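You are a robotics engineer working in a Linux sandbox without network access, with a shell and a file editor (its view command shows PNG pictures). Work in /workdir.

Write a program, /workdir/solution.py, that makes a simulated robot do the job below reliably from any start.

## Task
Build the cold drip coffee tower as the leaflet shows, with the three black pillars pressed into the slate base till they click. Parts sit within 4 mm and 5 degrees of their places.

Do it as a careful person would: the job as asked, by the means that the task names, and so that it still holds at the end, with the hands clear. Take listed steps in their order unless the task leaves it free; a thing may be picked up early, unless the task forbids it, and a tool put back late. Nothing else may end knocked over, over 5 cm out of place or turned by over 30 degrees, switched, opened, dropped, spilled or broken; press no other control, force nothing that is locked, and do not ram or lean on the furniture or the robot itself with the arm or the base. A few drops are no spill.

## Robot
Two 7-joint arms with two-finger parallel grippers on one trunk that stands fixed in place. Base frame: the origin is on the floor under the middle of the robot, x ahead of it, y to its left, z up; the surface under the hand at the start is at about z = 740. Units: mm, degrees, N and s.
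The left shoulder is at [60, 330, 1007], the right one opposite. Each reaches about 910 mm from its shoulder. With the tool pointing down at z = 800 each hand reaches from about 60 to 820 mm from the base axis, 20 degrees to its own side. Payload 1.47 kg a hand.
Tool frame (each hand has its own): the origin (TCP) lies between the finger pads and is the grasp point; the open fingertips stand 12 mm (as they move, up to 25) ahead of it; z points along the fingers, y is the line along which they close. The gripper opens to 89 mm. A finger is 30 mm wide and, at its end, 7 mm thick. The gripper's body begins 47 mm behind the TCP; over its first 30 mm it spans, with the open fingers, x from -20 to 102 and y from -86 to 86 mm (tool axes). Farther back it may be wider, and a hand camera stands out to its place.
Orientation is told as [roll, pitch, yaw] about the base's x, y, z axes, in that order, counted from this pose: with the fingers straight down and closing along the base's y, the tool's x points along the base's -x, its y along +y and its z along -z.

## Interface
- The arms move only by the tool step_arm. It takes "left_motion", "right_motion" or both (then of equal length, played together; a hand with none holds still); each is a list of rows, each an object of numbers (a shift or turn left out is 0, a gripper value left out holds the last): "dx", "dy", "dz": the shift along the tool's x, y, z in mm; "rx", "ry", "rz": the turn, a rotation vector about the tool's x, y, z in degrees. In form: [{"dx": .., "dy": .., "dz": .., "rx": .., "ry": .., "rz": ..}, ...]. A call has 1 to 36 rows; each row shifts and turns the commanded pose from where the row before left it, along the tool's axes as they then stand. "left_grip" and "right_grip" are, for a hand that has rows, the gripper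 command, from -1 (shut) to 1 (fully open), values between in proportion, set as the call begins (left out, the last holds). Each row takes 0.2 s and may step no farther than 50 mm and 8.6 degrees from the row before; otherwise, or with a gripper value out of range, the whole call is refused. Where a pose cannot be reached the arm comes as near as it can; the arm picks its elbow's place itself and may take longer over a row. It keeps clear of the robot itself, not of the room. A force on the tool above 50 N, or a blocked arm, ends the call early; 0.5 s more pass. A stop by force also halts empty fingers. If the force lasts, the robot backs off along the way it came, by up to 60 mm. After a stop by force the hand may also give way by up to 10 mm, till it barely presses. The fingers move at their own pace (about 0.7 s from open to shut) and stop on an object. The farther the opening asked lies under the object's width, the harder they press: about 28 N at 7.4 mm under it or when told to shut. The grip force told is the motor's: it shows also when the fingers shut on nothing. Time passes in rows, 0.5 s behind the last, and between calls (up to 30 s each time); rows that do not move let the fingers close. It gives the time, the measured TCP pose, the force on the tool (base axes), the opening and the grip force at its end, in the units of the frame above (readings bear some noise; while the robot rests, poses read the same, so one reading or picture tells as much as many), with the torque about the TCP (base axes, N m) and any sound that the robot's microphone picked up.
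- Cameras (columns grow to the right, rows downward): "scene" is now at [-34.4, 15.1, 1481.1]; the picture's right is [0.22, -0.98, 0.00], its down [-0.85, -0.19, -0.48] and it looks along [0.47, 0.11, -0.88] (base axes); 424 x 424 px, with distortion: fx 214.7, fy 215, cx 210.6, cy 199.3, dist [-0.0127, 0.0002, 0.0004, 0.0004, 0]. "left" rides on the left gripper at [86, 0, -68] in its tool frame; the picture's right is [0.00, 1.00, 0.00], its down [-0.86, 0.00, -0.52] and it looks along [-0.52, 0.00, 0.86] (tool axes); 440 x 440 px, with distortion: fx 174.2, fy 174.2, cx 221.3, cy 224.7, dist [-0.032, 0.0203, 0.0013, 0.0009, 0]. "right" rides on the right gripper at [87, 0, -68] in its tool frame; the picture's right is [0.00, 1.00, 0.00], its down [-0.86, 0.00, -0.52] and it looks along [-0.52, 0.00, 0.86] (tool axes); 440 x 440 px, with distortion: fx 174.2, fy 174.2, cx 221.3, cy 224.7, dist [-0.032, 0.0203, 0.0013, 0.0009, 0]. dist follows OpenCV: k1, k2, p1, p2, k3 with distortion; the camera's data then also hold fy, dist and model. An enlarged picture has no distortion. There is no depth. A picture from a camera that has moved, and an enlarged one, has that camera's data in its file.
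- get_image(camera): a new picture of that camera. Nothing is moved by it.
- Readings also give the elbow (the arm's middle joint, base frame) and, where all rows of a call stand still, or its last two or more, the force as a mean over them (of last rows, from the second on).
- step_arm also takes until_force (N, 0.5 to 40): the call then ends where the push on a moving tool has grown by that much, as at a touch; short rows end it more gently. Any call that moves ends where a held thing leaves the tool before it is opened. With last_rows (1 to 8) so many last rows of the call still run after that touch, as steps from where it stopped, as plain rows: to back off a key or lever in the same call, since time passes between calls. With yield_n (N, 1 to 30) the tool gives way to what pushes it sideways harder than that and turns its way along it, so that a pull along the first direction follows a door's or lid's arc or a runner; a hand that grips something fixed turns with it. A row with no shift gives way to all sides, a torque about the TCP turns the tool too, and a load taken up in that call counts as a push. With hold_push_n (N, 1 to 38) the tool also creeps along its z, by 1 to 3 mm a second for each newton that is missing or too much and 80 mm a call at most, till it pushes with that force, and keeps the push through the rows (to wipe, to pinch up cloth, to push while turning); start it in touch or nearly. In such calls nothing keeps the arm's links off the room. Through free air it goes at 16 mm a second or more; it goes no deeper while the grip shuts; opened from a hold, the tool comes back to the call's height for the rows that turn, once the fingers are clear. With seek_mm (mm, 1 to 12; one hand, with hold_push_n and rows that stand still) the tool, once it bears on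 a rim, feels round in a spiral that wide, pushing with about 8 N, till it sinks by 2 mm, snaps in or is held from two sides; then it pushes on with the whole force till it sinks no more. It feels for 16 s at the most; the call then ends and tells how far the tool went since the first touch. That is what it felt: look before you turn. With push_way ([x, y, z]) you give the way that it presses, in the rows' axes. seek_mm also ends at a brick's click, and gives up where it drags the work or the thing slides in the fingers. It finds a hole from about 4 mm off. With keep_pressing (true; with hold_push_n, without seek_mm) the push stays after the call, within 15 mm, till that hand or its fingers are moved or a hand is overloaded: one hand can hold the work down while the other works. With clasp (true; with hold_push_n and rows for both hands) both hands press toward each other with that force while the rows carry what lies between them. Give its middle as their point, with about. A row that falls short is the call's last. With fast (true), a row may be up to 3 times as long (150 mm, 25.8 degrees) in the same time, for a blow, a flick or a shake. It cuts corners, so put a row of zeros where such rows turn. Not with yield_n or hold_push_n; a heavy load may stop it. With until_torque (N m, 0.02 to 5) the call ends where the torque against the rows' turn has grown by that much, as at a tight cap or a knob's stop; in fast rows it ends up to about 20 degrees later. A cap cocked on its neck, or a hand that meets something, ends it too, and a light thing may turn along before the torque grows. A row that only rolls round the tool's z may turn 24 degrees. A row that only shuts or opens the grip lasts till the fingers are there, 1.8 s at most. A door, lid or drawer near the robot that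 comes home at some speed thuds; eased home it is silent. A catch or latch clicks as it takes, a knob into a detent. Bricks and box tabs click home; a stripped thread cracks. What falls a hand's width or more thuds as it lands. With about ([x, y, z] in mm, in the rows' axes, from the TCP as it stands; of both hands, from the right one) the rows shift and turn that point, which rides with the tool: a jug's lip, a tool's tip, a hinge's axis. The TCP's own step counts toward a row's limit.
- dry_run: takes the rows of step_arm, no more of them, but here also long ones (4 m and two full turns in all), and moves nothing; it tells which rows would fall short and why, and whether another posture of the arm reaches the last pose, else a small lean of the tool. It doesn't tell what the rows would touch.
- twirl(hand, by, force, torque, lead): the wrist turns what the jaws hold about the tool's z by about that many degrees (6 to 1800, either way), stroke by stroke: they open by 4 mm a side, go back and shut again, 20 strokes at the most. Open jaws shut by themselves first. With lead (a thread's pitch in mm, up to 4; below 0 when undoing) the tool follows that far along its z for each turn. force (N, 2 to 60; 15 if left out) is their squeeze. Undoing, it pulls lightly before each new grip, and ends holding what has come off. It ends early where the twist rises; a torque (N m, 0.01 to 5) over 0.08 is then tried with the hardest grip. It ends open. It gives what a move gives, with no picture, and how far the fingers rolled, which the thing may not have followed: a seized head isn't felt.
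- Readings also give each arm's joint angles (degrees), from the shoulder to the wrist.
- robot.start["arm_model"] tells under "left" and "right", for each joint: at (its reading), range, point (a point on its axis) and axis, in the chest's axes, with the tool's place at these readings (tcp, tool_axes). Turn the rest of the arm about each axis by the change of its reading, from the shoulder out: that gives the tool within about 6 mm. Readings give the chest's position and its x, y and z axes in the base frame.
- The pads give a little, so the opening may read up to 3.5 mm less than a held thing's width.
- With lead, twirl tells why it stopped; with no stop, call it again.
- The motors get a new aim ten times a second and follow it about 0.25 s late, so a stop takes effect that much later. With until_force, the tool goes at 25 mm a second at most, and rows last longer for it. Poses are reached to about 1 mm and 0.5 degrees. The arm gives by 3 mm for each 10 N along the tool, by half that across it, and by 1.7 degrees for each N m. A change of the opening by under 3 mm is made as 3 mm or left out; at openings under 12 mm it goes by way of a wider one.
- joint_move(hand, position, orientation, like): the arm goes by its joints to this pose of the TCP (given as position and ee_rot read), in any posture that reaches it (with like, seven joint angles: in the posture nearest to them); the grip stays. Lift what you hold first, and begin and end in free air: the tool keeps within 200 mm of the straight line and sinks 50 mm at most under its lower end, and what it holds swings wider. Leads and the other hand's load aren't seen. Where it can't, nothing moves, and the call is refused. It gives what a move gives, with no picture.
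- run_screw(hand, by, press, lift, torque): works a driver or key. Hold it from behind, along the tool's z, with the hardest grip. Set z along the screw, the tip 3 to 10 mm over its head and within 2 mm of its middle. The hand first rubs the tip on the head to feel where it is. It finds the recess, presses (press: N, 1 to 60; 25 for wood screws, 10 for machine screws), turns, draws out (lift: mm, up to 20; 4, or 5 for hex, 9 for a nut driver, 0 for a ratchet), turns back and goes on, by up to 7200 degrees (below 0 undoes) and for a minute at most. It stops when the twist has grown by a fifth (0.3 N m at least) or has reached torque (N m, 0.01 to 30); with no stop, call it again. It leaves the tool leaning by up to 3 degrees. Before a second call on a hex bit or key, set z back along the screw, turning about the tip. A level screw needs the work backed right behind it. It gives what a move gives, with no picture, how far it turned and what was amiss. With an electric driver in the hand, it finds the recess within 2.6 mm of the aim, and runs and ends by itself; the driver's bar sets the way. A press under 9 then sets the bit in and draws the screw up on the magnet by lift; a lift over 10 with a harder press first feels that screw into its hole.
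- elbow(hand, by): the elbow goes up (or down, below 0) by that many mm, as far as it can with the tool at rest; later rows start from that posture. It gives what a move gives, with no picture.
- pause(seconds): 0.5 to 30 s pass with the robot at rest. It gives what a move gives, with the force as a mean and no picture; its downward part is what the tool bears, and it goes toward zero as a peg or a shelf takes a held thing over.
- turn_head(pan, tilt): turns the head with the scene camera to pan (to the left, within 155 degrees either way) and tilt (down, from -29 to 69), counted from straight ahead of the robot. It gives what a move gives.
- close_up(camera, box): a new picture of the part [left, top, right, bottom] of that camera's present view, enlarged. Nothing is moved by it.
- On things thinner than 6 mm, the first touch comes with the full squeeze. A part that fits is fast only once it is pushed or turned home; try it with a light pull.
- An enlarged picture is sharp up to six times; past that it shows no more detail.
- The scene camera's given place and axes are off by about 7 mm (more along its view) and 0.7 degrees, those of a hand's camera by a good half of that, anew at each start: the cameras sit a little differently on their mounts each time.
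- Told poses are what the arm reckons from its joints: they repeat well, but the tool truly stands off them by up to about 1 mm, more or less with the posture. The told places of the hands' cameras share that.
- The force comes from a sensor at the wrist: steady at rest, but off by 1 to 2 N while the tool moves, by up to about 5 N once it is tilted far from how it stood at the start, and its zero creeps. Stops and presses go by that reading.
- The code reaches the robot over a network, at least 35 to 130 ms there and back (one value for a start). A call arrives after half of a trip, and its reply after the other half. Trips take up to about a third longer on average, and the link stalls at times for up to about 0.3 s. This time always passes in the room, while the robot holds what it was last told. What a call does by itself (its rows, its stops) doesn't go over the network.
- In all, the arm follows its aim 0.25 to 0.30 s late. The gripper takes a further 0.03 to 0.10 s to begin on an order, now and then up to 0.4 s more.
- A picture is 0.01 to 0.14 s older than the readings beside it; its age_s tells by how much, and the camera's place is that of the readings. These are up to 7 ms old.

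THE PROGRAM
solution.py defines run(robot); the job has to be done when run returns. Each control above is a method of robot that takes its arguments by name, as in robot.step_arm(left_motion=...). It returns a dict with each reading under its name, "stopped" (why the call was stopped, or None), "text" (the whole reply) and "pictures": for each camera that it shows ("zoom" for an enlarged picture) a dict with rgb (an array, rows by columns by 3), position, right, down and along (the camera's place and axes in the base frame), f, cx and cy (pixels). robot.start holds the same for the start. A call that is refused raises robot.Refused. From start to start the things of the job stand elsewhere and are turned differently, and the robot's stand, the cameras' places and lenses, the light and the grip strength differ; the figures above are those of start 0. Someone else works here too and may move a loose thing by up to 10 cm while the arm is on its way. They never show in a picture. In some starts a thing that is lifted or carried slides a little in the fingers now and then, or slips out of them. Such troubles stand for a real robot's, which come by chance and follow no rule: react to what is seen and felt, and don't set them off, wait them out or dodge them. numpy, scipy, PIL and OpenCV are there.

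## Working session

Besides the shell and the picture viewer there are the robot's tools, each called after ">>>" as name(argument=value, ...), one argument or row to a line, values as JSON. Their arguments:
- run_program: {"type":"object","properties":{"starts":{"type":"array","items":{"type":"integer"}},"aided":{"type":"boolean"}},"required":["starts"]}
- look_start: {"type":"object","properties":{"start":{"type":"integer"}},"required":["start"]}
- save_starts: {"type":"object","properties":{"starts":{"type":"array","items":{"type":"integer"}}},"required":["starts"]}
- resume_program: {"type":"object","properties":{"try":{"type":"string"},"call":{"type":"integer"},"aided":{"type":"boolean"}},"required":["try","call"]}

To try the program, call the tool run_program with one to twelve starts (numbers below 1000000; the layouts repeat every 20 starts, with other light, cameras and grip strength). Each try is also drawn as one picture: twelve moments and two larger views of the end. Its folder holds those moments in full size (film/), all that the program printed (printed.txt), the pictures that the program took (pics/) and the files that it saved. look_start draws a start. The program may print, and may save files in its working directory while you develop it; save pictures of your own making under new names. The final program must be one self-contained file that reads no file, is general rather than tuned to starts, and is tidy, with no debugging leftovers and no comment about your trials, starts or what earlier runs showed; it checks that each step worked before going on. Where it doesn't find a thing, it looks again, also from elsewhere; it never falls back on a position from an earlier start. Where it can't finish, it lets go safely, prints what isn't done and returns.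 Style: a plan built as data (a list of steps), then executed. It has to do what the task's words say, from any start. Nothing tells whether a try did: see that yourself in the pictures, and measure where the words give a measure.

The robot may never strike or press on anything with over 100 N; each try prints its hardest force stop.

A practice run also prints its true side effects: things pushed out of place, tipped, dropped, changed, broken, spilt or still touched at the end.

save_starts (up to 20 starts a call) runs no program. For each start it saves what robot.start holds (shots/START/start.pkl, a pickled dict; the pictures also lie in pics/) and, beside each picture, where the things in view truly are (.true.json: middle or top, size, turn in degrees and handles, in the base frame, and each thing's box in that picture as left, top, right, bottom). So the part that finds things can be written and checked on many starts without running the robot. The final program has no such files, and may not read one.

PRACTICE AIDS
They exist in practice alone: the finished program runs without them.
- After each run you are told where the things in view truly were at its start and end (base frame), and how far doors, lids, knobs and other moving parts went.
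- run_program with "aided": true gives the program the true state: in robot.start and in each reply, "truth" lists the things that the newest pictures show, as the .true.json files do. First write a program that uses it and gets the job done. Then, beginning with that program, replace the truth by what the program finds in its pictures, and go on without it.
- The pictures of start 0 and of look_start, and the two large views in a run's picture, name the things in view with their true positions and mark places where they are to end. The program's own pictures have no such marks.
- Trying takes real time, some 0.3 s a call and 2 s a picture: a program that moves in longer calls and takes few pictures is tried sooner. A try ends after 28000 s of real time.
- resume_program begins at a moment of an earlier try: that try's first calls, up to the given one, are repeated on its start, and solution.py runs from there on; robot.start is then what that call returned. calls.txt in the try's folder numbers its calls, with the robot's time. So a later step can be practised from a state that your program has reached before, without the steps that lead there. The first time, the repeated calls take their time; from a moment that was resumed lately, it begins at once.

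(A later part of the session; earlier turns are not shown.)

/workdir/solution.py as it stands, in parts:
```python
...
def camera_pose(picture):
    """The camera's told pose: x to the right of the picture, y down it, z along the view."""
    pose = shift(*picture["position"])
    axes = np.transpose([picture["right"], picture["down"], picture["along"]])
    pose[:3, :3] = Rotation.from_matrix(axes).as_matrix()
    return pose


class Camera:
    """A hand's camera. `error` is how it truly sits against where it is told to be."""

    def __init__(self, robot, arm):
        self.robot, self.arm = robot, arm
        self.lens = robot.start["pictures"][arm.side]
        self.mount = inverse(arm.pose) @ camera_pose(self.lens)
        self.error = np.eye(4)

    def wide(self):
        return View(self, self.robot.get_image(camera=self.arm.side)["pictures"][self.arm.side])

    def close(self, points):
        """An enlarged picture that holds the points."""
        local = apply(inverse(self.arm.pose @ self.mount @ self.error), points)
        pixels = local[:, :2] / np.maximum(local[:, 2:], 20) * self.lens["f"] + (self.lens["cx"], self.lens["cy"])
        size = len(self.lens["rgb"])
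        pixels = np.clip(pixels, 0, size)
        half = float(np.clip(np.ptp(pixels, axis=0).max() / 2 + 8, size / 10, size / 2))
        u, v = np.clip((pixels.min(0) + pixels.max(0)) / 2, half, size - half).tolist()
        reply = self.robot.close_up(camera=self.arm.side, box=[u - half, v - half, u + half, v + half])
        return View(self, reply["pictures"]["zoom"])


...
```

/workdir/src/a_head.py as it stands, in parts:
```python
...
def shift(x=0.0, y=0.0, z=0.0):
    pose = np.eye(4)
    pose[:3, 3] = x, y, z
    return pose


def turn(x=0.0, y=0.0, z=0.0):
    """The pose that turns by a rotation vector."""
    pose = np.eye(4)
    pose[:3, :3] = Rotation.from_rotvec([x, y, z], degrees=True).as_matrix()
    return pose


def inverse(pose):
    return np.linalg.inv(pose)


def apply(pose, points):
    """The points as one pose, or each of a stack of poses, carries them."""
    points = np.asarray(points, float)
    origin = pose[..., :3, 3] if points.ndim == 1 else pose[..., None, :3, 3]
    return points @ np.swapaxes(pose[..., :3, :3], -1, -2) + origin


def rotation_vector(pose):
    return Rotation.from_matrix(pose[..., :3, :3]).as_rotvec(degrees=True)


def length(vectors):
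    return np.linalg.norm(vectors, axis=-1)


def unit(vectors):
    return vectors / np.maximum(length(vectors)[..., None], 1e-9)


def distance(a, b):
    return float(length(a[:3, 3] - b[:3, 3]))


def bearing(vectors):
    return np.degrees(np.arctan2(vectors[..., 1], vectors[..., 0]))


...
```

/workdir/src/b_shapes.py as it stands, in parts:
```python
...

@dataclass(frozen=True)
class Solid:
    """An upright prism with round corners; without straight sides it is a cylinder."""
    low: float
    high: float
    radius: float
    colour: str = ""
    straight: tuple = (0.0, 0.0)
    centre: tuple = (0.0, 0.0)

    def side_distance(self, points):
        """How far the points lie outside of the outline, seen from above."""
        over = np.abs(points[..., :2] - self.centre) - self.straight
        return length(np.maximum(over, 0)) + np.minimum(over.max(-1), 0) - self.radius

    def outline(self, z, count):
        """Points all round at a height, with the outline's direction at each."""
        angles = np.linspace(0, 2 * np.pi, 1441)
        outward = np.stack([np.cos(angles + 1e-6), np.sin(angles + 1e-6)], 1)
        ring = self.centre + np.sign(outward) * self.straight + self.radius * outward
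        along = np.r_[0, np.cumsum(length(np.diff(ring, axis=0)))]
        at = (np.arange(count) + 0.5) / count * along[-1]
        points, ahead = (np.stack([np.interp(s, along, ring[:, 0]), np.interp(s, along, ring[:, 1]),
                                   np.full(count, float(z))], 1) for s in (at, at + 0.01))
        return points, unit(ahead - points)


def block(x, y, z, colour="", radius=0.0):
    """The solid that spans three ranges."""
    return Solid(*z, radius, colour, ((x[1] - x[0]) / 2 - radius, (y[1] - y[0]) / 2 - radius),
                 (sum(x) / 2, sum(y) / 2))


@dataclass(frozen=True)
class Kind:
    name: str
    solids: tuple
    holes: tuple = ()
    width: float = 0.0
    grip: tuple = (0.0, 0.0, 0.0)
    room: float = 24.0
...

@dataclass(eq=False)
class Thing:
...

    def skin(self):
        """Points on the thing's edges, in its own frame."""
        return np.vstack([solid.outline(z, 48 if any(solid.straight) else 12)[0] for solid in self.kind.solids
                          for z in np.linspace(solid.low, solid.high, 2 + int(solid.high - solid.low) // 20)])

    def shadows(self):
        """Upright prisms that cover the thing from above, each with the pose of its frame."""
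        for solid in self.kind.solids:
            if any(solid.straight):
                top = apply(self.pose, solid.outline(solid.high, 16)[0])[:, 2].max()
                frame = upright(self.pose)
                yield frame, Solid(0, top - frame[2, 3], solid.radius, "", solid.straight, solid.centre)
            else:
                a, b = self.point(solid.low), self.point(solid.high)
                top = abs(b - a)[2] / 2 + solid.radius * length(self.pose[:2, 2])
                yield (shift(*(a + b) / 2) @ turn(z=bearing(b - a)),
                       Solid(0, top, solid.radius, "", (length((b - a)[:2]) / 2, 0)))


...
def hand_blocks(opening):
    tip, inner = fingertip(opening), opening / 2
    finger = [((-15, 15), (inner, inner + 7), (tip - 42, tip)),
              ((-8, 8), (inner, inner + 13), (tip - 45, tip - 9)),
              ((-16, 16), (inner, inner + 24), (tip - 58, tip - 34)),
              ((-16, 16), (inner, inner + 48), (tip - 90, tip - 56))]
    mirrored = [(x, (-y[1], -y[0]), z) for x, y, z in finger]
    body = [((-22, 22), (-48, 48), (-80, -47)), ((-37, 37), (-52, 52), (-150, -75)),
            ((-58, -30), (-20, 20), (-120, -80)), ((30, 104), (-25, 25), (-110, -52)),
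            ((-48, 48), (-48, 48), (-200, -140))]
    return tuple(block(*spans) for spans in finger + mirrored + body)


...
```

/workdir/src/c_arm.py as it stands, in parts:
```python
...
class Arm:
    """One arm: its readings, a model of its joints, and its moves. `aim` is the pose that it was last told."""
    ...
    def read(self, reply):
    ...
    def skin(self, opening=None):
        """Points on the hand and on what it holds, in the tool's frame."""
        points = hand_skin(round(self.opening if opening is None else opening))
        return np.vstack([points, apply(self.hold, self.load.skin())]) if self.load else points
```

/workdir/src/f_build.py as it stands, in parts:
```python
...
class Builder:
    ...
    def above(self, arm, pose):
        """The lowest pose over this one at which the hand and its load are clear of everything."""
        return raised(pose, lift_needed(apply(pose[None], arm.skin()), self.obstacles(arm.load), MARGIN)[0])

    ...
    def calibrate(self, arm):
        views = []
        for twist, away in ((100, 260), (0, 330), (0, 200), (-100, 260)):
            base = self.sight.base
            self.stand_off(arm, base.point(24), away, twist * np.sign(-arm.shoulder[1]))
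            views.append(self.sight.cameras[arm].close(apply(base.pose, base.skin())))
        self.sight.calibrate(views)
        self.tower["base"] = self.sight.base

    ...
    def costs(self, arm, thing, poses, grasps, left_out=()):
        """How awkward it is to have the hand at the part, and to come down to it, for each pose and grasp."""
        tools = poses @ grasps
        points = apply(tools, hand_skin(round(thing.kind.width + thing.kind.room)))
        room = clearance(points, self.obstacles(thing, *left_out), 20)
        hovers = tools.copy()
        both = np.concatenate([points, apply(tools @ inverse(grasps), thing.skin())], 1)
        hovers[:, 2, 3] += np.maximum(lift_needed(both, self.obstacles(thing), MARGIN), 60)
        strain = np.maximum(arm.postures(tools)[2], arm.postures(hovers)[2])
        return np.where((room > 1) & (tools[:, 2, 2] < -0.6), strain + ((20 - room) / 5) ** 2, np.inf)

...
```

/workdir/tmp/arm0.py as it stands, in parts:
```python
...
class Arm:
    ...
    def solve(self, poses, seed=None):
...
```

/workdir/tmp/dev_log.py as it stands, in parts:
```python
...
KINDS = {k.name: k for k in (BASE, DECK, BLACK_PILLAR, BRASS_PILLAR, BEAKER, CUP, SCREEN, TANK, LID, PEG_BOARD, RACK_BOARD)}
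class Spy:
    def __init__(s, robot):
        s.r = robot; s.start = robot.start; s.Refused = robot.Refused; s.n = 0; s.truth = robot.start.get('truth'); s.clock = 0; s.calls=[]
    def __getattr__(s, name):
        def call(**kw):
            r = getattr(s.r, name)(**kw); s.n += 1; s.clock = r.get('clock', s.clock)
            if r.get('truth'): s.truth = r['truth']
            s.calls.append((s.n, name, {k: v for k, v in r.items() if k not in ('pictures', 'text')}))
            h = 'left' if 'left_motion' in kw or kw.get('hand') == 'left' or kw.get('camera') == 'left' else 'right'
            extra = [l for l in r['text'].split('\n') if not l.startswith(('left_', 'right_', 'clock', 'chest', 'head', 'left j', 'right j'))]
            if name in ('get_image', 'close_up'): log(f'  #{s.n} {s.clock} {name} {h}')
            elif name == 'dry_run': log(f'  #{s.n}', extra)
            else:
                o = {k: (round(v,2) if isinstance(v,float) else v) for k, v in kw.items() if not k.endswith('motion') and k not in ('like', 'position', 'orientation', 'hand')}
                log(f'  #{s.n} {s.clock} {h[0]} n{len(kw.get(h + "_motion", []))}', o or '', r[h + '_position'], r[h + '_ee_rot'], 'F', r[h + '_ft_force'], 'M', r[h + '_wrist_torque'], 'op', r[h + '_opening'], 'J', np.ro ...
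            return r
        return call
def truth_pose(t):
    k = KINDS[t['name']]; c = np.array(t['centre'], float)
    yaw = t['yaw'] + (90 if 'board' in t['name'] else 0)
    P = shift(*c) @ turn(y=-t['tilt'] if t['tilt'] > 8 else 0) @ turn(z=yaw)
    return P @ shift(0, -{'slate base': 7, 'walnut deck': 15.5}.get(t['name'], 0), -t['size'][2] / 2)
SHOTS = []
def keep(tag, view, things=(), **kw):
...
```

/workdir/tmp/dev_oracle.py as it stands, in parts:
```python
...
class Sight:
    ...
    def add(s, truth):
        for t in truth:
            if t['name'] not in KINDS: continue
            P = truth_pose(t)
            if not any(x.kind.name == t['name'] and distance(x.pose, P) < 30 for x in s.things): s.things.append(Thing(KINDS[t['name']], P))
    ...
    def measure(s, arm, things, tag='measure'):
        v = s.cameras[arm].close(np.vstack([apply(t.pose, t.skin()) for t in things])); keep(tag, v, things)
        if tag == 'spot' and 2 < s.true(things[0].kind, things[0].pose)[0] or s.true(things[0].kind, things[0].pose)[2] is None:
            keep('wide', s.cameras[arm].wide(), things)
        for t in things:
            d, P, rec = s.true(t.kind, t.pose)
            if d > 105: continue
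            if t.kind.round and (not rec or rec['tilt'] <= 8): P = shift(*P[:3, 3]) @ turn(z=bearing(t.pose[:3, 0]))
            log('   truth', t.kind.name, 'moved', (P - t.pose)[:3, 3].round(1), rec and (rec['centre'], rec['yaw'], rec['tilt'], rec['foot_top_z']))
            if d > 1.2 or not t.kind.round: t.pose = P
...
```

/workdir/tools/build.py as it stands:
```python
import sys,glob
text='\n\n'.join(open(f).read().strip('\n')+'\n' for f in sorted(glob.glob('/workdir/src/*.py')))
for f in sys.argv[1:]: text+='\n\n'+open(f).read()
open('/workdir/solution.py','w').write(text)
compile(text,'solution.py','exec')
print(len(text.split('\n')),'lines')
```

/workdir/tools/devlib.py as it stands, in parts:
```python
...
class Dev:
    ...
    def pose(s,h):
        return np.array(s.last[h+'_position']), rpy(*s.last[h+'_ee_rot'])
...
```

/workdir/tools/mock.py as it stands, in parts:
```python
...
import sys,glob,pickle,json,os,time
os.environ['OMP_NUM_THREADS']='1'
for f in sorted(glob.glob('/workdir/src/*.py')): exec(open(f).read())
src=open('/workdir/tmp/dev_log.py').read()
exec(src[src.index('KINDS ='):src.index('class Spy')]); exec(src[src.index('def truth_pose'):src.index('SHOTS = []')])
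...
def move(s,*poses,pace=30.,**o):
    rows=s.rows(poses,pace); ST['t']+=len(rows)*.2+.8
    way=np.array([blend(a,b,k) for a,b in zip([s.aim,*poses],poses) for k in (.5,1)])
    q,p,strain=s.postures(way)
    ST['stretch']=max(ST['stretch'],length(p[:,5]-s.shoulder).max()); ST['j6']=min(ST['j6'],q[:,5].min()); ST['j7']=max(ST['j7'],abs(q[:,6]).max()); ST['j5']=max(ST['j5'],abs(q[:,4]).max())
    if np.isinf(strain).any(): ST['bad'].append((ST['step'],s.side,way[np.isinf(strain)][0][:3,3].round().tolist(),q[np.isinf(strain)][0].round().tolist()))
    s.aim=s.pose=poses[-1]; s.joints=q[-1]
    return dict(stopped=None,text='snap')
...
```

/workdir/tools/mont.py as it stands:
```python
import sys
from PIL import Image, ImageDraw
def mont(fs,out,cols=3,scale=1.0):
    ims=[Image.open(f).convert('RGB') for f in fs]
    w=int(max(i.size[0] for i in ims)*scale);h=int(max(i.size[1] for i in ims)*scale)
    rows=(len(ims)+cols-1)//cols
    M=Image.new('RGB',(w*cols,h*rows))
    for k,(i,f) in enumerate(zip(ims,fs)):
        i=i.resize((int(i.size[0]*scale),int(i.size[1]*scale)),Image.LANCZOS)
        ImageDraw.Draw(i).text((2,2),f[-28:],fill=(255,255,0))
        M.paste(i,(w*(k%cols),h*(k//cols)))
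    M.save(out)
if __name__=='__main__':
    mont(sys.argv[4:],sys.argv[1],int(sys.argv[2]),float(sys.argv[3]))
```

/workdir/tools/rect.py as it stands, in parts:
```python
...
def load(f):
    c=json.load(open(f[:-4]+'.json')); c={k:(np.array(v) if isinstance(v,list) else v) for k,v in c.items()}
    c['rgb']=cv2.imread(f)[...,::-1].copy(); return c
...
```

```bash
cd /workdir && grep -l seek_mm runs/*/solution.py; grep -n -E "INSERT|PRESS|TAKE|CARRY|LET_GO" runs/011_start0/log.txt | head -20; awk '/INSERT left/{c++} c==1' runs/011_start0/log.txt | head -24 | cut -c1-230; sed -n 60,100p runs/011_start0/calls.txt | tr '\n' ';'; cat tmp/exp.py
```

```text
42:CARRY_OUT beaker
45:TAKE right glass beaker 
64:INSERT right beaker 
68:LET_GO right
73:CARRY_OUT first black pillar
76:TAKE left black pillar 
93:INSERT left first black pillar 
100:PRESS left first black pillar 
110:LET_GO left
115:CARRY_OUT second black pillar
117:TAKE left black pillar 
132:INSERT left second black pillar 
136:PRESS left second black pillar 
146:LET_GO left
151:CARRY_OUT third black pillar
153:TAKE left black pillar 
168:INSERT left third black pillar 
173:PRESS left third black pillar 
184:LET_GO left
189:CARRY_OUT lower deck
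INSERT left first black pillar 
  #70 121.8 l n5 {'until_force': 6} [555.5, 220.1, 863.2] [-0.1, -0.1, -150.0] F [0.4, 0.1, -0.3] M [-0.01, 0.05, 0.0] op 18.1 J [-15, 16, 29, 117, -10, 50, 50] 
  #71 122.8 l n2  [556.5, 220.0, 862.8] [-0.1, 0.0, -150.0] F [0.1, 0.1, -0.4] M [-0.01, 0.02, 0.0] op 18.1 J [-15, 16, 29, 116, -10, 50, 50] 
  #72 123.8 l n2  [556.5, 220.0, 862.8] [-0.1, 0.0, -150.0] F [0.1, 0.1, -0.4] M [-0.01, 0.01, 0.0] op 18.1 J [-15, 16, 29, 116, -10, 50, 50] 
  #73 124.8 l n2  [556.2, 221.1, 862.8] [-0.1, 0.0, -150.0] F [0.2, 0.2, -0.5] M [-0.03, 0.03, 0.0] op 18.1 J [-15, 16, 29, 117, -10, 50, 50] 
  #74 126.4 r n0 {'seconds': 1} [381.7, -234.6, 1079.6] [-0.2, 4.9, -163.7] F [0.1, -0.4, -0.2] M [0.05, 0.01, 0.01] op 77.7 J [6, -32, 8, 129, 5, 78, -4] 
  #75 128.6 l n16 {'until_force': 3.5} [556.6, 221.4, 856.2] [-0.1, 0.0, -150.0] F [0.4, 0.3, -2.1] M [-0.04, 0.01, 0.0] op 18.1 J [-15, 17, 29, 117, -11, 49, 50] stopped in row 8 (left hand): the force on the tool changed by as m
PRESS left first black pillar 
  #76 129.6 l n2  [556.7, 221.4, 856.2] [-0.2, -0.1, -150.0] F [-0.5, 0.5, 2.0] M [-0.02, 0.08, 0.0] op 18.1 J [-15, 17, 29, 117, -11, 49, 50] 
  #77 130.6 l n2  [556.1, 221.6, 855.1] [0.2, 0.0, -150.0] F [0.0, 1.3, 3.4] M [0.03, 0.03, 0.0] op 18.1 J [-15, 17, 29, 117, -11, 48, 50] 
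  #78 131.6 l n2  [556.5, 221.2, 854.2] [-0.1, -0.1, -149.9] F [-2.0, 1.6, 6.3] M [0.1, 0.21, 0.0] op 18.1 J [-15, 17, 29, 117, -11, 48, 50] 
  #79 132.6 l n2  [556.8, 221.6, 853.4] [0.0, -0.1, -149.9] F [-2.4, 1.1, 8.2] M [0.06, 0.22, -0.01] op 18.1 J [-15, 18, 29, 117, -11, 48, 50] 
  #80 133.6 l n2  [556.8, 221.6, 853.0] [0.0, 0.0, -149.9] F [-2.4, 1.4, 10.0] M [0.06, 0.21, 0.0] op 18.1 J [-15, 18, 29, 117, -11, 48, 50] 
  #81 134.6 l n2  [556.9, 221.5, 851.2] [0.0, 0.0, -149.9] F [-2.2, 1.4, 9.9] M [0.09, 0.22, 0.0] op 18.1 J [-15, 18, 28, 117, -11, 48, 50] 
  #82 135.6 l n2  [556.6, 221.2, 849.0] [0.0, 0.3, -150.3] F [-1.5, 1.4, 10.3] M [0.09, 0.13, -0.01] op 18.1 J [-14, 18, 28, 118, -12, 47, 50] heard: snap
  #83 136.6 l n2  [556.5, 221.1, 849.0] [0.0, 0.3, -150.3] F [-2.1, 1.9, 12.1] M [0.08, 0.14, -0.01] op 18.1 J [-14, 18, 28, 118, -12, 47, 50] 
  #84 137.8 l n3  [556.6, 221.5, 849.0] [0.0, 0.0, -149.9] F [1.4, 0.7, 0.0] M [-0.03, -0.17, -0.04] op 18.1 J [-14, 18, 28, 118, -11, 47, 50] 
LET_GO left
  #85 138.8 l n1 {'left_grip': -0.06} [556.2, 221.3, 848.9] [0.0, 0.0, -149.9] F [-0.1, 0.4, -0.2] M [-0.06, -0.01, -0.01] op 41.4 J [-14, 18, 28, 118, -11, 47, 50] 
  #86 142.2 l n14  [555.9, 221.5, 926.1] [0.1, 0.1, -149.9] F [0.4, 0.1, -0.1] M [-0.02, 0.05, -0.01] op 41.4 J [-15, 11, 29, 112, -6, 58, 47] 
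  #87 142.2 close_up left
   truth black pillar moved [ 0.1  0.3 -0.5] ([557.0, 222.0, 817.0], -120.0, 0, [752.0, 882.0])
CARRY_OUT second black pillar
PARK right
60 106.0 s close_up;61 107.0 s step_arm;62 110.8 s step_arm;63 112.0 s step_arm;64 114.4 s step_arm;65 116.9 s step_arm;66 117.0 s close_up;67 117.0 s close_up;68 118.7 s step_arm;69 120.1 s step_arm;70 121.8 s step_arm;71 122.8 s step_arm;72 123.8 s step_arm;73 124.8 s step_arm;74 126.4 s pause;75 128.6 s step_arm;76 129.6 s step_arm;77 130.6 s step_arm;78 131.6 s step_arm;79 132.6 s step_arm;80 133.6 s step_arm;81 134.6 s step_arm;82 135.6 s step_arm;83 136.6 s step_arm;84 137.8 s step_arm;85 138.8 s step_arm;86 142.2 s step_arm;87 142.3 s close_up;88 146.6 s step_arm;89 146.7 s close_up;90 147.7 s step_arm;91 151.5 s step_arm;92 152.7 s step_arm;93 155.1 s step_arm;94 158.5 s step_arm;95 158.5 s close_up;96 158.6 s close_up;97 160.1 s step_arm;98 161.9 s step_arm;99 163.4 s pause;100 165.8 s step_arm;def run(robot):
    a = Arm(robot, 'left'); f=open('log.txt','w')
    a.go(raised(a.aim, 10)); a.swing_to(shift(480,350,1000)@tool_turn(30,0))
    P0=a.pose
    def show(tag):
        d=inverse(P0)@a.pose
        print(tag, 'tool', d[:3,3].round(1), rotation_vector(d).round(2), 'base', (a.pose-P0)[:3,3].round(1), file=f)
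    for key,step,n in (('dx',.2,14),('dx',-.3,10),('dz',.25,10),('rx',.1,12),('ry',-.15,8)):
        for k in range(n):
            a.read(robot.step_arm(left_motion=[{key:step}])); show(f'{key} {step*(k+1):.2f}')
    for row in ({'dx':5.3},{'dx':-5.0},{'dy':7.6,'dz':3.2},{'dy':-7.2,'dz':-3.2},{'rx':3.2},{'rx':-3.0},{'dz':20},{'dz':-20}):
        a.read(robot.step_arm(left_motion=[row])); show(str(row))
    a.aim=a.pose
    a.go(shift(480,100,950)@tool_turn(30,0)); print(a.joints,a.pose[:3,3],file=f)
    r=a.read(robot.elbow(hand='left',by=100)); print(a.joints,a.pose[:3,3],r['text'][-300:],file=f)
```

```bash
cd /workdir && cat > tmp/exp.py <<'E'
import pickle
def run(robot):
    f=open('log.txt','w')
    old=pickle.load(open('/workdir/runs/011_start0/data.pkl','rb'))['start']
    for k in old: robot.start.setdefault(k, old[k])
    a = Arm(robot, 'left')
    def show(tag,r):
        extra = [l for l in r['text'].split('\n') if not l.startswith(('left_', 'right_', 'clock', 'chest', 'head', 'left j', 'right j'))]
        print(tag, r['clock'], r['left_position'], r['left_ee_rot'], 'F', r['left_ft_force'], 'M', r['left_wrist_torque'], r['stopped'], extra, file=f, flush=True)
    over=a.pose.copy()
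    def pic(): robot.close_up(camera='left', box=[140,200,300,360])
    pic()
    for off,push in (((2.5,0),6),((-2.5,0),6),((0,2.5),6),((-2,-2),6),((2,-2),30)):
        show(f'over {off}', a.move(shift(*off)@over, pace=4))
        show('touch', a.move(shift(z=-8)@a.aim, pace=1.2, until_force=2))
        show('seek', a.read(robot.step_arm(left_motion=[{'dz':0.0}]*5, hold_push_n=push, seek_mm=5, push_way=[0,0,1])))
        a.aim=a.pose
        pic()
        show('up', a.move(shift(z=over[2,3]-a.aim[2,3])@a.aim, pace=3))
        pic()
E
python3 tools/build.py tmp/exp.py
```

```text
804 lines
```

>>> resume_program(
  try="011_start0",
  call=73,
  aided=true,
)

```text
start 0: the program ran to its end; ended at 190 s after 31 calls; force stops 0; side effects: tower low1 is still touched; picture: runs/013_start0/film.png
truly, at the start (base frame, mm): slate base middle [494.0, 193.0, 755.0], turned 179.0 degrees; brass pillar middle [411.0, -10.0, 797.0], turned -90.0 degrees; brass pillar middle [521.0, -10.0, 797.0], turned -90.0 degrees; brass pillar middle [631.0, -10.0, 797.0], turned -90.0 degrees; walnut deck middle [439.0, 465.0, 765.0], turned -90.0 degrees; walnut deck middle [603.0, 465.0, 765.0], turned -90.0 degrees; glass beaker middle [657.0, -69.0, 782.0], turned -94.0 degrees; grounds cup middle [533.0, -189.0, 797.0], turned -90.0 degrees; drip screen middle [495.0, -115.0, 761.0], turned 71.0 degrees; water tank middle [400.0, -211.0, 796.0], turned 150.0 degrees; tank lid middle [400.0, -74.0, 763.0], turned -11.0 degrees; black pillar middle [411.0, 330.0, 815.0], turned -90.0 degrees; black pillar middle [521.0, 330.0, 815.0], turned -90.0 degrees; black pillar middle [631.0, 330.0, 815.0], turned -90.0 degrees; bamboo peg board middle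 [521.0, -105.0, 763.0], turned -90.0 degrees; bamboo rack board middle [521.0, 425.0, 751.0], turned -90.0 degrees
truly, at the end (base frame, mm): slate base middle [494.0, 193.0, 761.0], turned 179.0 degrees; brass pillar middle [411.0, -10.0, 797.0], turned -90.0 degrees; brass pillar middle [521.0, -10.0, 797.0], turned -90.0 degrees; brass pillar middle [631.0, -10.0, 797.0], turned -90.0 degrees; walnut deck middle [439.0, 465.0, 765.0], turned -90.0 degrees; walnut deck middle [603.0, 465.0, 765.0], turned -90.0 degrees; glass beaker middle [493.0, 199.0, 805.0], turned -10.0 degrees; grounds cup middle [533.0, -189.0, 797.0], turned -90.0 degrees; drip screen middle [495.0, -115.0, 761.0], turned 71.0 degrees; water tank middle [400.0, -211.0, 796.0], turned 150.0 degrees; tank lid middle [400.0, -74.0, 763.0], turned -11.0 degrees; black pillar middle [411.0, 330.0, 815.0], turned -90.0 degrees; black pillar middle [558.0, 221.0, 829.0], turned -109.0 degrees; black pillar middle [631.0, 330.0, 815.0], turned -90.0 degrees; bamboo rack board middle [521.0, 425.0, 751.0], turned -90.0 degrees; drip tower leaflet middle [876.0, 76.0, 873.0], turned -93.0 degrees
```

```bash
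cd /workdir && cat runs/013_start0/log.txt | cut -c1-420; ls runs/013_start0/pics
```

```text
over (2.5, 0) 126.0 [558.3, 221.6, 863.0] [-0.1, 0.0, -150.0] F [0.1, 0.2, -0.6] M [-0.03, 0.02, 0.0] None []
touch 127.6 [558.8, 221.7, 861.0] [-0.1, 0.0, -150.0] F [0.0, 0.0, 0.0] M [0.0, 0.01, 0.0] stopped in row 5 (left hand): the force on the tool changed by as much as was asked; the commanded pose now lies on the row's line, as far along as the tool got ["stopped in row 5 (left hand): the force on the tool changed by as much as was asked; the commanded pose now lies on the row's line, as far along as the tool got"]
seek 133.6 [556.1, 224.4, 854.1] [1.3, -0.6, -149.9] F [0.3, 0.5, 0.6] M [-0.05, -0.05, 0.0] stopped in row 5 (left hand): it sank and bears again, or is held from two sides; the commanded pose is now the measured one ['the left tool went since the first touch: [-3.1, 2.7, -6.7]', 'stopped in row 5 (left hand): it sank and bears again, or is held from two sides; the commanded pose is now the measured one']
up 135.1 [555.8, 224.2, 863.4] [1.1, -0.5, -149.9] F [0.1, 0.1, -0.8] M [-0.01, 0.02, -0.01] None []
over (-2.5, 0) 136.2 [554.4, 221.4, 862.5] [-0.6, 0.0, -149.9] F [0.3, 0.2, -0.5] M [-0.03, 0.06, -0.01] None []
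touch 137.6 [553.4, 221.1, 860.7] [-0.5, 0.0, -149.9] F [0.3, 0.2, -0.1] M [-0.04, 0.02, 0.0] stopped in row 4 (left hand): the force on the tool changed by as much as was asked; the commanded pose now lies on the row's line, as far along as the tool got ["stopped in row 4 (left hand): the force on the tool changed by as much as was asked; the commanded pose now lies on the row's line, as far along as the tool got"]
seek 147.9 [557.1, 218.5, 852.8] [-1.4, 1.2, -150.1] F [0.9, 0.7, -0.6] M [0.06, -0.04, -0.02] stopped in row 5 (left hand): it sank and bears again, or is held from two sides; the commanded pose is now the measured one ['the left tool went since the first touch: [3.2, -2.3, -7.6]', 'stopped in row 5 (left hand): it sank and bears again, or is held from two sides; the commanded pose is now the measured one']
up 149.5 [557.3, 218.8, 863.5] [-1.3, 1.0, -150.1] F [0.2, 0.1, -0.7] M [-0.02, 0.04, -0.01] None []
over (0, 2.5) 150.8 [556.5, 224.4, 863.4] [0.0, -0.1, -150.1] F [0.0, 0.0, -0.5] M [0.0, 0.0, 0.0] None []
touch 152.5 [556.8, 224.4, 859.9] [0.0, -0.1, -150.1] F [0.2, 0.1, -0.1] M [-0.01, 0.01, -0.01] stopped in row 6 (left hand): the force on the tool changed by as much as was asked; the commanded pose now lies on the row's line, as far along as the tool got ["stopped in row 6 (left hand): the force on the tool changed by as much as was asked; the commanded pose now lies on the row's line, as far along as the tool got"
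seek 157.7 [557.8, 220.5, 852.8] [-0.7, -0.3, -150.2] F [0.7, 0.3, 0.3] M [0.0, -0.08, -0.01] stopped in row 5 (left hand): it sank and bears again, or is held from two sides; the commanded pose is now the measured one ['the left tool went since the first touch: [0.7, -3.6, -7.1]', 'stopped in row 5 (left hand): it sank and bears again, or is held from two sides; the commanded pose is now the measured one']
up 159.3 [557.9, 220.8, 863.0] [-0.7, -0.4, -150.1] F [0.1, 0.2, -0.7] M [-0.02, 0.01, -0.01] None []
over (-2, -2) 160.4 [554.9, 219.3, 862.5] [-0.1, -0.1, -150.1] F [0.3, 0.0, -0.5] M [0.0, 0.04, 0.0] None []
touch 162.2 [554.9, 219.1, 859.6] [-0.1, -0.1, -150.1] F [0.2, 0.1, -0.2] M [0.0, 0.04, -0.01] stopped in row 6 (left hand): the force on the tool changed by as much as was asked; the commanded pose now lies on the row's line, as far along as the tool got ["stopped in row 6 (left hand): the force on the tool changed by as much as was asked; the commanded pose now lies on the row's line, as far along as the tool got"]
seek 179.4 [550.0, 216.1, 858.1] [0.7, 0.2, -150.3] F [1.6, -1.9, 4.9] M [-0.23, -0.12, -0.01] None ['the left tool went since the first touch: [-4.9, -3.3, -1.3]']
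up 180.7 [548.2, 218.9, 858.4] [0.1, -0.1, -150.3] F [0.1, -0.3, 0.2] M [-0.03, 0.02, 0.0] None []
over (2, -2) 182.2 [555.8, 221.8, 858.2] [-0.8, -0.1, -150.0] F [-0.1, 0.1, -0.7] M [-0.01, -0.02, -0.01] None []
touch 183.7 [557.3, 221.9, 857.1] [-0.7, 0.1, -150.0] F [0.9, -0.1, -0.2] M [-0.01, -0.09, 0.0] stopped in row 5 (left hand): the force on the tool changed by as much as was asked; the commanded pose now lies on the row's line, as far along as the tool got ["stopped in row 5 (left hand): the force on the tool changed by as much as was asked; the commanded pose now lies on the row's line, as far along as the tool got"
seek 187.8 [558.9, 220.2, 845.9] [-1.7, -0.6, -150.2] F [-1.5, 0.1, 1.6] M [-0.09, 0.18, 0.01] stopped in row 5 (left hand): it sank and bears again, or is held from two sides; the commanded pose is now the measured one ['the left tool went since the first touch: [2.0, -1.2, -6.4]', 'heard: snap', 'stopped in row 5 (left hand): it sank and bears again, or is held from two sides; the commanded pose is now the measured
up 189.9 [557.9, 220.1, 857.5] [-1.4, -0.7, -150.2] F [-2.7, -1.9, -12.0] M [-0.22, -0.08, 0.03] None []
092_zoom.json
092_zoom.png
097_zoom.json
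097_zoom.png
099_zoom.json
099_zoom.png
104_zoom.json
104_zoom.png
106_zoom.json
106_zoom.png
111_zoom.json
111_zoom.png
113_zoom.json
113_zoom.png
118_zoom.json
118_zoom.png
120_zoom.json
120_zoom.png
124_zoom.json
124_zoom.png
127_zoom.json
127_zoom.png
```

```bash
cd /workdir && python3 tools/mont.py tmp/m.png 6 0.68 runs/013_start0/pics/*.png
```

```text
(no output)
```

View /workdir/tmp/m.png

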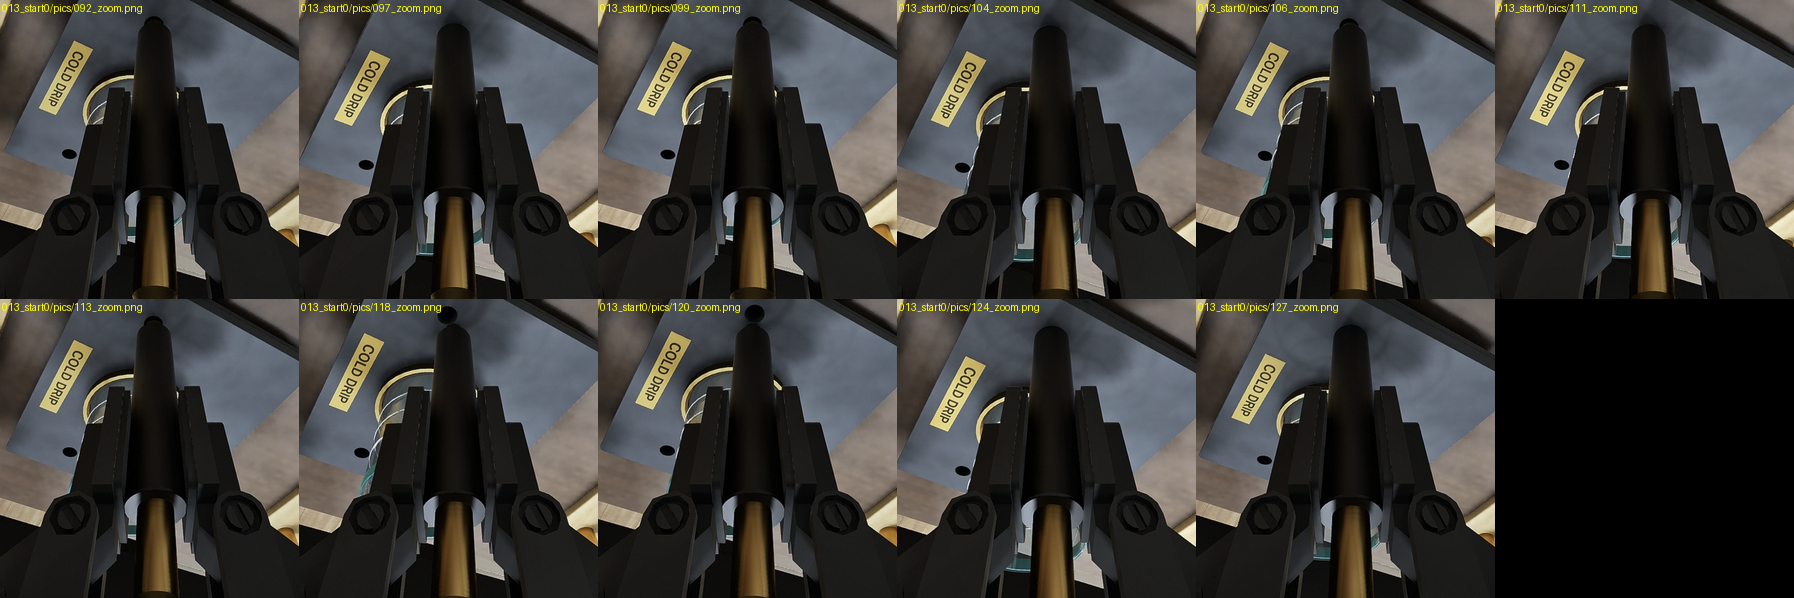

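```bash
cd /workdir
python3 - <<'E'
import re
p='/workdir/src/b_shapes.py'
s=open(p).read()
a=s.index('@dataclass(frozen=True)\nclass Solid'); b=s.index('@dataclass(eq=False)')
new='''@dataclass(frozen=True)
class Solid:
    """An upright prism with round corners; without straight sides it is a cylinder."""
    low: float
    high: float
    radius: float
    colour: str = ""
    straight: tuple = (0.0, 0.0)
    centre: tuple = (0.0, 0.0)
    bevel: float = 0.0

    def side_distance(self, points):
        """How far the points lie outside of the outline, seen from above."""
        over = np.abs(points[..., :2] - self.centre) - self.straight
        return length(np.maximum(over, 0)) + np.minimum(over.max(-1), 0) - self.radius

    def outline(self, z, spacing, inset=0.0):
        """Evenly spaced points all round at a height, with the outline's direction at each."""
        angles = np.linspace(0, 2 * np.pi, 1441)
        outward = np.stack([np.cos(angles + 1e-6), np.sin(angles + 1e-6)], 1)
        ring = self.centre + np.sign(outward) * self.straight + (self.radius - inset) * outward
        along = np.r_[0, np.cumsum(length(np.diff(ring, axis=0)))]
        count = max(12, int(along[-1] / spacing))
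        at = (np.arange(count) + 0.5) / count * along[-1]
        points, ahead = (np.stack([np.interp(s, along, ring[:, 0]), np.interp(s, along, ring[:, 1]),
                                   np.full(count, float(z))], 1) for s in (at, at + 0.01))
        return points, unit(ahead - points)

    def hides(self, points, eye):
        """Which of the points it hides from the eye."""
        middle = np.array([*self.centre, (self.low + self.high - self.bevel) / 2])
        half = np.array([*np.add(self.straight, self.radius), (self.high - self.bevel - self.low) / 2]) - 0.2
        start, ray = points - middle, eye - points + 1e-9
        one, other = (-half - start) / ray, (half - start) / ray
        enters = np.maximum(np.minimum(one, other).max(-1), 0)
        leaves = np.minimum(np.maximum(one, other).min(-1), 1)
        nearest = np.clip(-(start * ray)[..., :2].sum(-1) / (ray * ray)[..., :2].sum(-1), enters, leaves)
        return (enters < leaves) & (self.side_distance(points + nearest[..., None] * ray) < -0.15)


def block(x, y, z, colour="", radius=0.0):
    """The solid that spans three ranges."""
    return Solid(*z, radius, colour, ((x[1] - x[0]) / 2 - radius, (y[1] - y[0]) / 2 - radius),
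                 (sum(x) / 2, sum(y) / 2))


def circle(z, radius, centre=(0.0, 0.0)):
    return Solid(z, z, radius, centre=centre)


@dataclass(frozen=True)
class Kind:
    """A kind of thing. `marks` are outlines that show on it besides the edges of its solids."""
    name: str
    solids: tuple
    marks: tuple = ()
    width: float = 0.0
    grip: tuple = (0.0, 0.0, 0.0)
    room: float = 24.0
    foot: float = 0.0

    @cached_property
    def round(self):
        return not any(any(solid.straight) for solid in self.solids)

    @cached_property
    def height(self):
        return max(solid.high for solid in self.solids)

    @cached_property
    def radius(self):
        return max(solid.radius + length(np.abs(solid.centre) + solid.straight) for solid in self.solids)

    @cached_property
    def skin(self):
        """Points on its surface."""
        return np.vstack([solid.outline(z, 14)[0] for solid in self.solids
                          for z in np.linspace(solid.low, solid.high, 2 + int(solid.high - solid.low) // 20)])

    @cached_property
    def edges(self):
        """Points on its edges, with the edge's direction at each."""
        outlines = [(mark, mark.high, 0) for mark in self.marks]
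        for solid in self.solids:
            outlines += [(solid, solid.low, 0), (solid, solid.high - solid.bevel, 0)]
            outlines += [(solid, solid.high, solid.bevel)] * (solid.bevel > 0)
        return [np.vstack(each) for each in zip(*(solid.outline(z, self.radius / 6, inset) for solid, z, inset in outlines))]

    def contours(self, eyes):
        """For each place of an eye: points on the edges and flanks, their directions, and which of them show."""
        points, directions = (np.tile(each, (len(eyes), 1, 1)) for each in self.edges)
        for solid in self.solids:
            heights = np.arange(solid.low + 1.5, solid.high - solid.bevel - 1, 3.0)
            if self.round and len(heights) > 2:
                aside = np.arccos(np.minimum(solid.radius / length(eyes[:, :2]), 1))
                angles = np.radians(bearing(eyes))[:, None] + aside[:, None] * np.repeat([1, -1], len(heights))
                flanks = np.stack(np.broadcast_arrays(solid.radius * np.cos(angles), solid.radius * np.sin(angles),
                                                      np.tile(heights, 2)), -1)
                points = np.hstack([points, flanks])
                directions = np.hstack([directions, np.broadcast_to([0.0, 0.0, 1.0], flanks.shape)])
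        return points, directions, ~self.hides(points, eyes[:, None])

    def hides(self, points, eye):
        return np.any([solid.hides(points, eye) & (solid.colour not in CLEAR) for solid in self.solids], 0)


CLEAR = ("glass", "blue")
PILLAR_SPOTS = ((-62.0, -22.0), (62.0, -22.0), (0.0, 56.0))

BASE = Kind("slate base", (block((-85, 85), (-65.5, 79.5), (0, 24), "slate", 3), Solid(24, 30, 34, "brass")),
            (circle(30, 30.5), *(circle(24, 6, spot) for spot in PILLAR_SPOTS)))
DECK = Kind("walnut deck", (block((-77, 77), (-40, 71), (0, 10), "walnut", 8),),
            (circle(10, 20.7), *(circle(10, 6, spot) for spot in PILLAR_SPOTS)),
            width=50, grip=(0, 46, 1), room=16)
BLACK_PILLAR = Kind("black pillar", (Solid(0, 12, 5, "brass"), Solid(12, 107, 9, "black"), Solid(107, 130, 5, "brass", bevel=2)),
                    width=18, grip=(0, 0, 72))
BRASS_PILLAR = Kind("brass pillar", (Solid(0, 85, 9, "brass"), Solid(85, 99, 5, "brass", bevel=2)),
                    width=18, grip=(0, 0, 52))
BEAKER = Kind("glass beaker", (Solid(0, 68, 29, "glass"),), width=58, grip=(0, 0, 44), room=20)
CUP = Kind("grounds cup", (Solid(0, 22, 20, "glass"), Solid(22, 27, 27, "brass"), Solid(27, 67, 24, "glass")),
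           width=48, grip=(0, 0, 44), room=20)
SCREEN = Kind("drip screen", (Solid(0, 3, 20.5, "white"), Solid(3, 26, 5.5, "white")), width=11, grip=(0, 0, 16))
TANK = Kind("water tank", (Solid(0, 25, 6, "brass"), Solid(25, 34, 20, "brass"), Solid(34, 96, 30, "blue")),
            width=60, grip=(0, 0, 70), room=20, foot=25)
LID = Kind("tank lid", (Solid(0, 5, 27, "walnut"), Solid(5, 11, 30, "walnut"), Solid(11, 31, 7.5, "brass", bevel=2)),
           width=15, grip=(0, 0, 17))

BOARD = block((-160, 160), (-125, 125), (0, 8), "bamboo", 12)
PEG_BOARD = Kind("bamboo peg board", (BOARD, block((-24, 150), (-118, -50), (8, 46), "bamboo")))
RACK_BOARD = Kind("bamboo rack board", (BOARD,))
LEAFLET = Kind("leaflet", tuple(block((15 * n, 400), (-500, 500), (0, 30 * n + 30)) for n in range(9)))
TABLE_TOP = Kind("table", (block((0, 2000), (-2000, 2000), (-30, 0)),))


'''
s=s[:a]+new+s[b:]
a=s.index('    def skin(self):\n        """Points on the thing\'s edges'); b=s.index('    def shadows')
s=s[:a]+s[b:]
s=s.replace('solid.outline(solid.high, 16)','solid.outline(solid.high, 40)')
open(p,'w').write(s)
import subprocess
for f in ('src/c_arm.py','src/f_build.py','tmp/dev_oracle.py'):
    t=open('/workdir/'+f).read()
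    t=t.replace('self.load.skin()','self.load.kind.skin').replace('base.skin()','base.kind.skin').replace('thing.skin()','thing.kind.skin').replace('t.skin()','t.kind.skin')
    open('/workdir/'+f,'w').write(t)
E
cat > src/d_view.py <<'E'
# ---------------------------------------------------------------- pictures

def camera_pose(picture):
    """The camera's told pose: x to the right of the picture, y down it, z along the view."""
    pose = shift(*picture["position"])
    axes = np.transpose([picture["right"], picture["down"], picture["along"]])
    pose[:3, :3] = Rotation.from_matrix(axes).as_matrix()
    return pose


class Camera:
    """A hand's camera. `error` is how it truly sits against where it is told to be."""

    def __init__(self, robot, arm):
        self.robot, self.arm = robot, arm
        self.lens = robot.start["pictures"][arm.side]
        self.mount = inverse(arm.pose) @ camera_pose(self.lens)
        self.error = np.eye(4)

    def look(self, points):
        """An enlarged picture that holds the points."""
        local = apply(inverse(self.arm.pose @ self.mount @ self.error), points)
        pixels = local[:, :2] / np.maximum(local[:, 2:], 20) * self.lens["f"] + (self.lens["cx"], self.lens["cy"])
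        size = len(self.lens["rgb"])
        pixels = np.clip(pixels, 0, size)
        half = float(np.clip(np.ptp(pixels, axis=0).max() / 2 + 8, size / 10, size / 2))
        u, v = np.clip((pixels.min(0) + pixels.max(0)) / 2, half, size - half).tolist()
        reply = self.robot.close_up(camera=self.arm.side, box=[u - half, v - half, u + half, v + half])
        return View(self, reply["pictures"]["zoom"])


class View:
    """A picture with all that is needed to say where a point shows in it. Pixels are complex: column + row * i."""

    def __init__(self, camera, picture):
        self.camera, self.told = camera, camera_pose(picture)
        self.focal, self.centre = picture["f"], complex(picture["cx"], picture["cy"])
        self.rgb = np.asarray(picture["rgb"], np.float32)
        self.hand = Thing(Kind("hand", hand_blocks(round(camera.arm.opening))[:-1]), self.told @ inverse(camera.mount))
        self.edges = self.find_edges()
        self.blurred = {}

    @property
    def pose(self):
        return self.told @ self.camera.error

    def project(self, points):
        local = apply(inverse(self.pose), points)
        return (local[..., 0] + 1j * local[..., 1]) / np.maximum(local[..., 2], 1) * self.focal + self.centre

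    def find_edges(self):
        """On the crest of each edge, the square of its normal; it fades for edges that are lost in the grain."""
        smooth = cv2.GaussianBlur(np.log(self.rgb + 16), (0, 0), 1.0)
        slopes = cv2.Sobel(smooth, cv2.CV_32F, 1, 0) + 1j * cv2.Sobel(smooth, cv2.CV_32F, 0, 1)
        squares = (slopes ** 2).sum(2)
        strength, normals = np.abs(squares), np.exp(0.5j * np.angle(squares))
        rows, columns = np.indices(strength.shape)
        beside = [map_coordinates(strength, [rows + way * normals.imag, columns + way * normals.real], order=1)
                  for way in (1, -1)]
        crest = strength >= np.maximum(*beside)
        return squares * crest / (strength + 12 * np.percentile(strength, 35) + 1e-6)

    def edge_match(self, pixels, normals, spread):
        """From -1 to 1: whether there is an edge with that normal within about `spread` pixels."""
        if spread not in self.blurred:
            real, imaginary = (cv2.GaussianBlur(part, (0, 0), spread) for part in (self.edges.real, self.edges.imag))
            self.blurred[spread] = (real + 1j * imaginary) * 2.5 * spread
        found = map_coordinates(self.blurred[spread], [pixels.imag, pixels.real], order=1)
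        return np.clip((found / normals ** 2).real, -1, 1)

    def contours(self, kind, poses, others=()):
        """Where a kind's contours would show for each pose: points, pixels, normals, and which are in sight."""
        eye = self.pose[:3, 3]
        points, directions, shown = kind.contours(apply(inverse(poses), eye))
        points, ahead = apply(poses, points), apply(poses, points + 0.1 * directions)
        pixels = self.project(points)
        normals = 1j * np.exp(1j * np.angle(self.project(ahead) - pixels))
        shown &= (np.minimum(pixels.real, pixels.imag) > 3) & (np.maximum(pixels.real, pixels.imag) < len(self.rgb) - 4)
        for other in others:
            back = inverse(other.pose)
            shown &= ~other.kind.hides(apply(back, points), apply(back, eye))
        return points, pixels, normals, shown
E
python3 - <<'E'
p='/workdir/src/b_shapes.py'
s=open(p).read()
s=s.replace('''((-58, -30), (-20, 20), (-120, -80)), ((30, 104), (-25, 25), (-110, -52)),
            ((-48, 48), (-48, 48), (-200, -140))]
    return tuple(block(*spans) for spans in finger + mirrored + body)''','''((-58, -30), (-20, 20), (-120, -80)), ((-48, 48), (-48, 48), (-200, -140))]
    camera = [((30, 104), (-25, 25), (-110, -52))]
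    return tuple(block(*spans) for spans in finger + mirrored + body + camera)''')
open(p,'w').write(s)
E
cat > src/e_fit.py <<'E'
# ---------------------------------------------------------------- fitting a shape to pictures

def agreement(kind, poses, views, tolerance, others=()):
    """For each pose, the share of the kind's contours that the views bear out to within a tolerance."""
    found, expected = np.zeros((2, len(poses)))
    for view in views:
        scale = view.focal / length(poses[:, :3, 3] - view.pose[:3, 3]).mean()
        _, pixels, normals, shown = view.contours(kind, poses, others)
        found += (view.edge_match(pixels, normals, max(1.5, round(tolerance * scale))) * shown).sum(1)
        expected += shown.sum(1) + 10
    return found / expected


def fit(kind, pose, views, prior, slack, others=(), reach=2.0):
    """Draws a pose onto the edges that the views show. It is expected at `prior`, to within `slack`:
    a matrix whose columns are the likely errors, each a shift and a turn about the prior's origin."""
    amounts = np.linalg.lstsq(slack, np.r_[(pose - prior)[:3, 3], rotation_vector(pose @ inverse(prior))], rcond=None)[0]
    for window in np.geomspace(reach, 0.3, 7):
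        information, pull = np.eye(len(amounts)), -amounts
        for view in views:
            points, pixels, normals, shown = (each[0] for each in view.contours(kind, pose[None], [view.hand, *others]))
            points, pixels, normals = points[shown], pixels[shown], normals[shown]
            scale = view.focal / apply(inverse(view.pose), points)[:, 2]
            offsets = np.maximum(window * scale, 1.2)[:, None] * np.linspace(-2, 2, 33)
            matches = view.edge_match(pixels[:, None] + offsets * normals[:, None], normals[:, None], 0.8)
            matches *= np.exp(-np.linspace(-2, 2, 33) ** 2 / 2)
            gaps = offsets[np.arange(len(points)), matches.argmax(1)] / scale
            weights = np.maximum(matches.max(1), 0) ** 2 / (1 + window ** 2)
            across = np.stack([((view.project(points + step) - pixels) / normals).real / scale for step in np.eye(3)], 1)
            effects = np.hstack([across, np.radians(np.cross(points - pose[:3, 3], across))]) @ slack
            information = information + effects.T * weights @ effects
            pull = pull + effects.T @ (weights * gaps)
        amounts = amounts + np.linalg.solve(information, pull)
        pose = displaced(prior, slack @ amounts)
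    return pose


def displaced(pose, change):
    """The pose after a shift and a turn about its origin, both in the base's axes."""
    moved = turn(*change[3:]) @ pose
    moved[:3, 3] = pose[:3, 3] + change[:3]
    return moved
E
cat > tools/data.py <<'E'
"""Offline access to kept shots, with the current sources."""
import sys,glob,pickle,json,os,time,types
os.environ['OMP_NUM_THREADS']='1'; os.environ['OPENBLAS_NUM_THREADS']='1'
for f in sorted(glob.glob('/workdir/src/*.py')): exec(compile(open(f).read(),f,'exec'))
cv2.setNumThreads(1)
np.set_printoptions(suppress=True,precision=2,linewidth=200)
src=open('/workdir/tmp/dev_log.py').read()
exec(src[src.index('KINDS ='):src.index('class Spy')]); exec(src[src.index('def truth_pose'):src.index('SHOTS = []')])
log=lambda *a:None
RUNS=['011_start0']+[f'012_start{n}' for n in (21,42,66,87,109,133,156,179)]
class Run:
    def __init__(s,name):
        s.name=name; d=pickle.load(open(f'/workdir/runs/{name}/data.pkl','rb')); s.shots,s.calls,s.start=d['shots'],d['calls'],d['start']
        s.arms={k:Arm(s,k) for k in ('left','right')}; s.cams={k:Camera(s,a) for k,a in s.arms.items()}
        if os.path.exists(f'/workdir/tmp/cal_{name}.pkl'):
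            for k,e in pickle.load(open(f'/workdir/tmp/cal_{name}.pkl','rb')).items(): s.cams[k].error=e
    def view(s,i):
        h=s.shots[i]; s.arms[h['side']].opening=h['opening']; pic=dict(h['pic'])
        if 'dist' in pic:
            K=np.array([[pic['f'],0,pic['cx']],[0,pic['f'],pic['cy']],[0,0,1]]); pic['rgb']=cv2.undistort(pic['rgb'],K,np.array(pic['dist']))
        return View(s.cams[h['side']],pic)
    def world(s,i): return [Thing(KINDS[n],P) if n in KINDS else None for n,P in s.shots[i]['world']]
    def truth(s,i,kind,near):
        c=[(distance(truth_pose(t),near),truth_pose(t),t) for t in s.shots[i]['truth'] if t['name']==kind.name]
        return min(c,key=lambda x:x[0]) if c else (999,near,None)
    def tagged(s,tag,side=None): return [i for i,h in enumerate(s.shots) if h['tag']==tag and side in (None,h['side'])]
def draw(view,items,others=(),label='',S=2):
    im=cv2.resize(view.rgb.astype(np.uint8),None,fx=S,fy=S,interpolation=cv2.INTER_CUBIC)
    im=(255*(im/255.)**0.7).astype(np.uint8)
    for kind,pose in items:
        _,px,nm,sh=(e[0] for e in view.contours(kind,pose[None],[view.hand,*others]))
        m=view.edge_match(px,nm,1.5)
        for p,v in zip(px[sh],m[sh]): cv2.circle(im,(int((p.real+.5)*S*4-2),int((p.imag+.5)*S*4-2)),3*S,(0,255,0) if v>.4 else (255,0,0),-1,cv2.LINE_AA,2)
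    cv2.putText(im,label,(3,13*S),0,0.42*S,(255,255,0),S); return im
def sheet(ims,cols,S=None,out='/workdir/tmp/m.png'):
    ims=[cv2.resize(i,(S,S),interpolation=cv2.INTER_AREA) if S else i for i in ims]
    while len(ims)%cols: ims.append(ims[0]*0)
    cv2.imwrite(out,np.vstack([np.hstack(ims[i:i+cols]) for i in range(0,len(ims),cols)])[...,::-1])
E
cat > tmp/t1.py <<'E'
exec(open('/workdir/tools/data.py').read())
r=Run('012_start109'); ims=[]
for i in (2,4,10,14,21,28,35,39,43,49,60,64):
    t=time.time(); v=r.view(i); e=v.edges; print(time.time()-t)
    hsv=np.dstack([(np.angle(e)/np.pi*90)%180,np.full(e.shape,160),np.abs(e)*255]).astype(np.uint8)
    ims.append(cv2.cvtColor(hsv,cv2.COLOR_HSV2RGB))
sheet(ims,4)
E
python3 tmp/t1.py
```

```text
0.04971504211425781
0.03647971153259277
0.0422511100769043
0.03805422782897949
0.04216575622558594
0.047963619232177734
0.0385897159576416
0.0399632453918457
0.044057607650756836
0.03564310073852539
0.039942264556884766
0.0408625602722168
```

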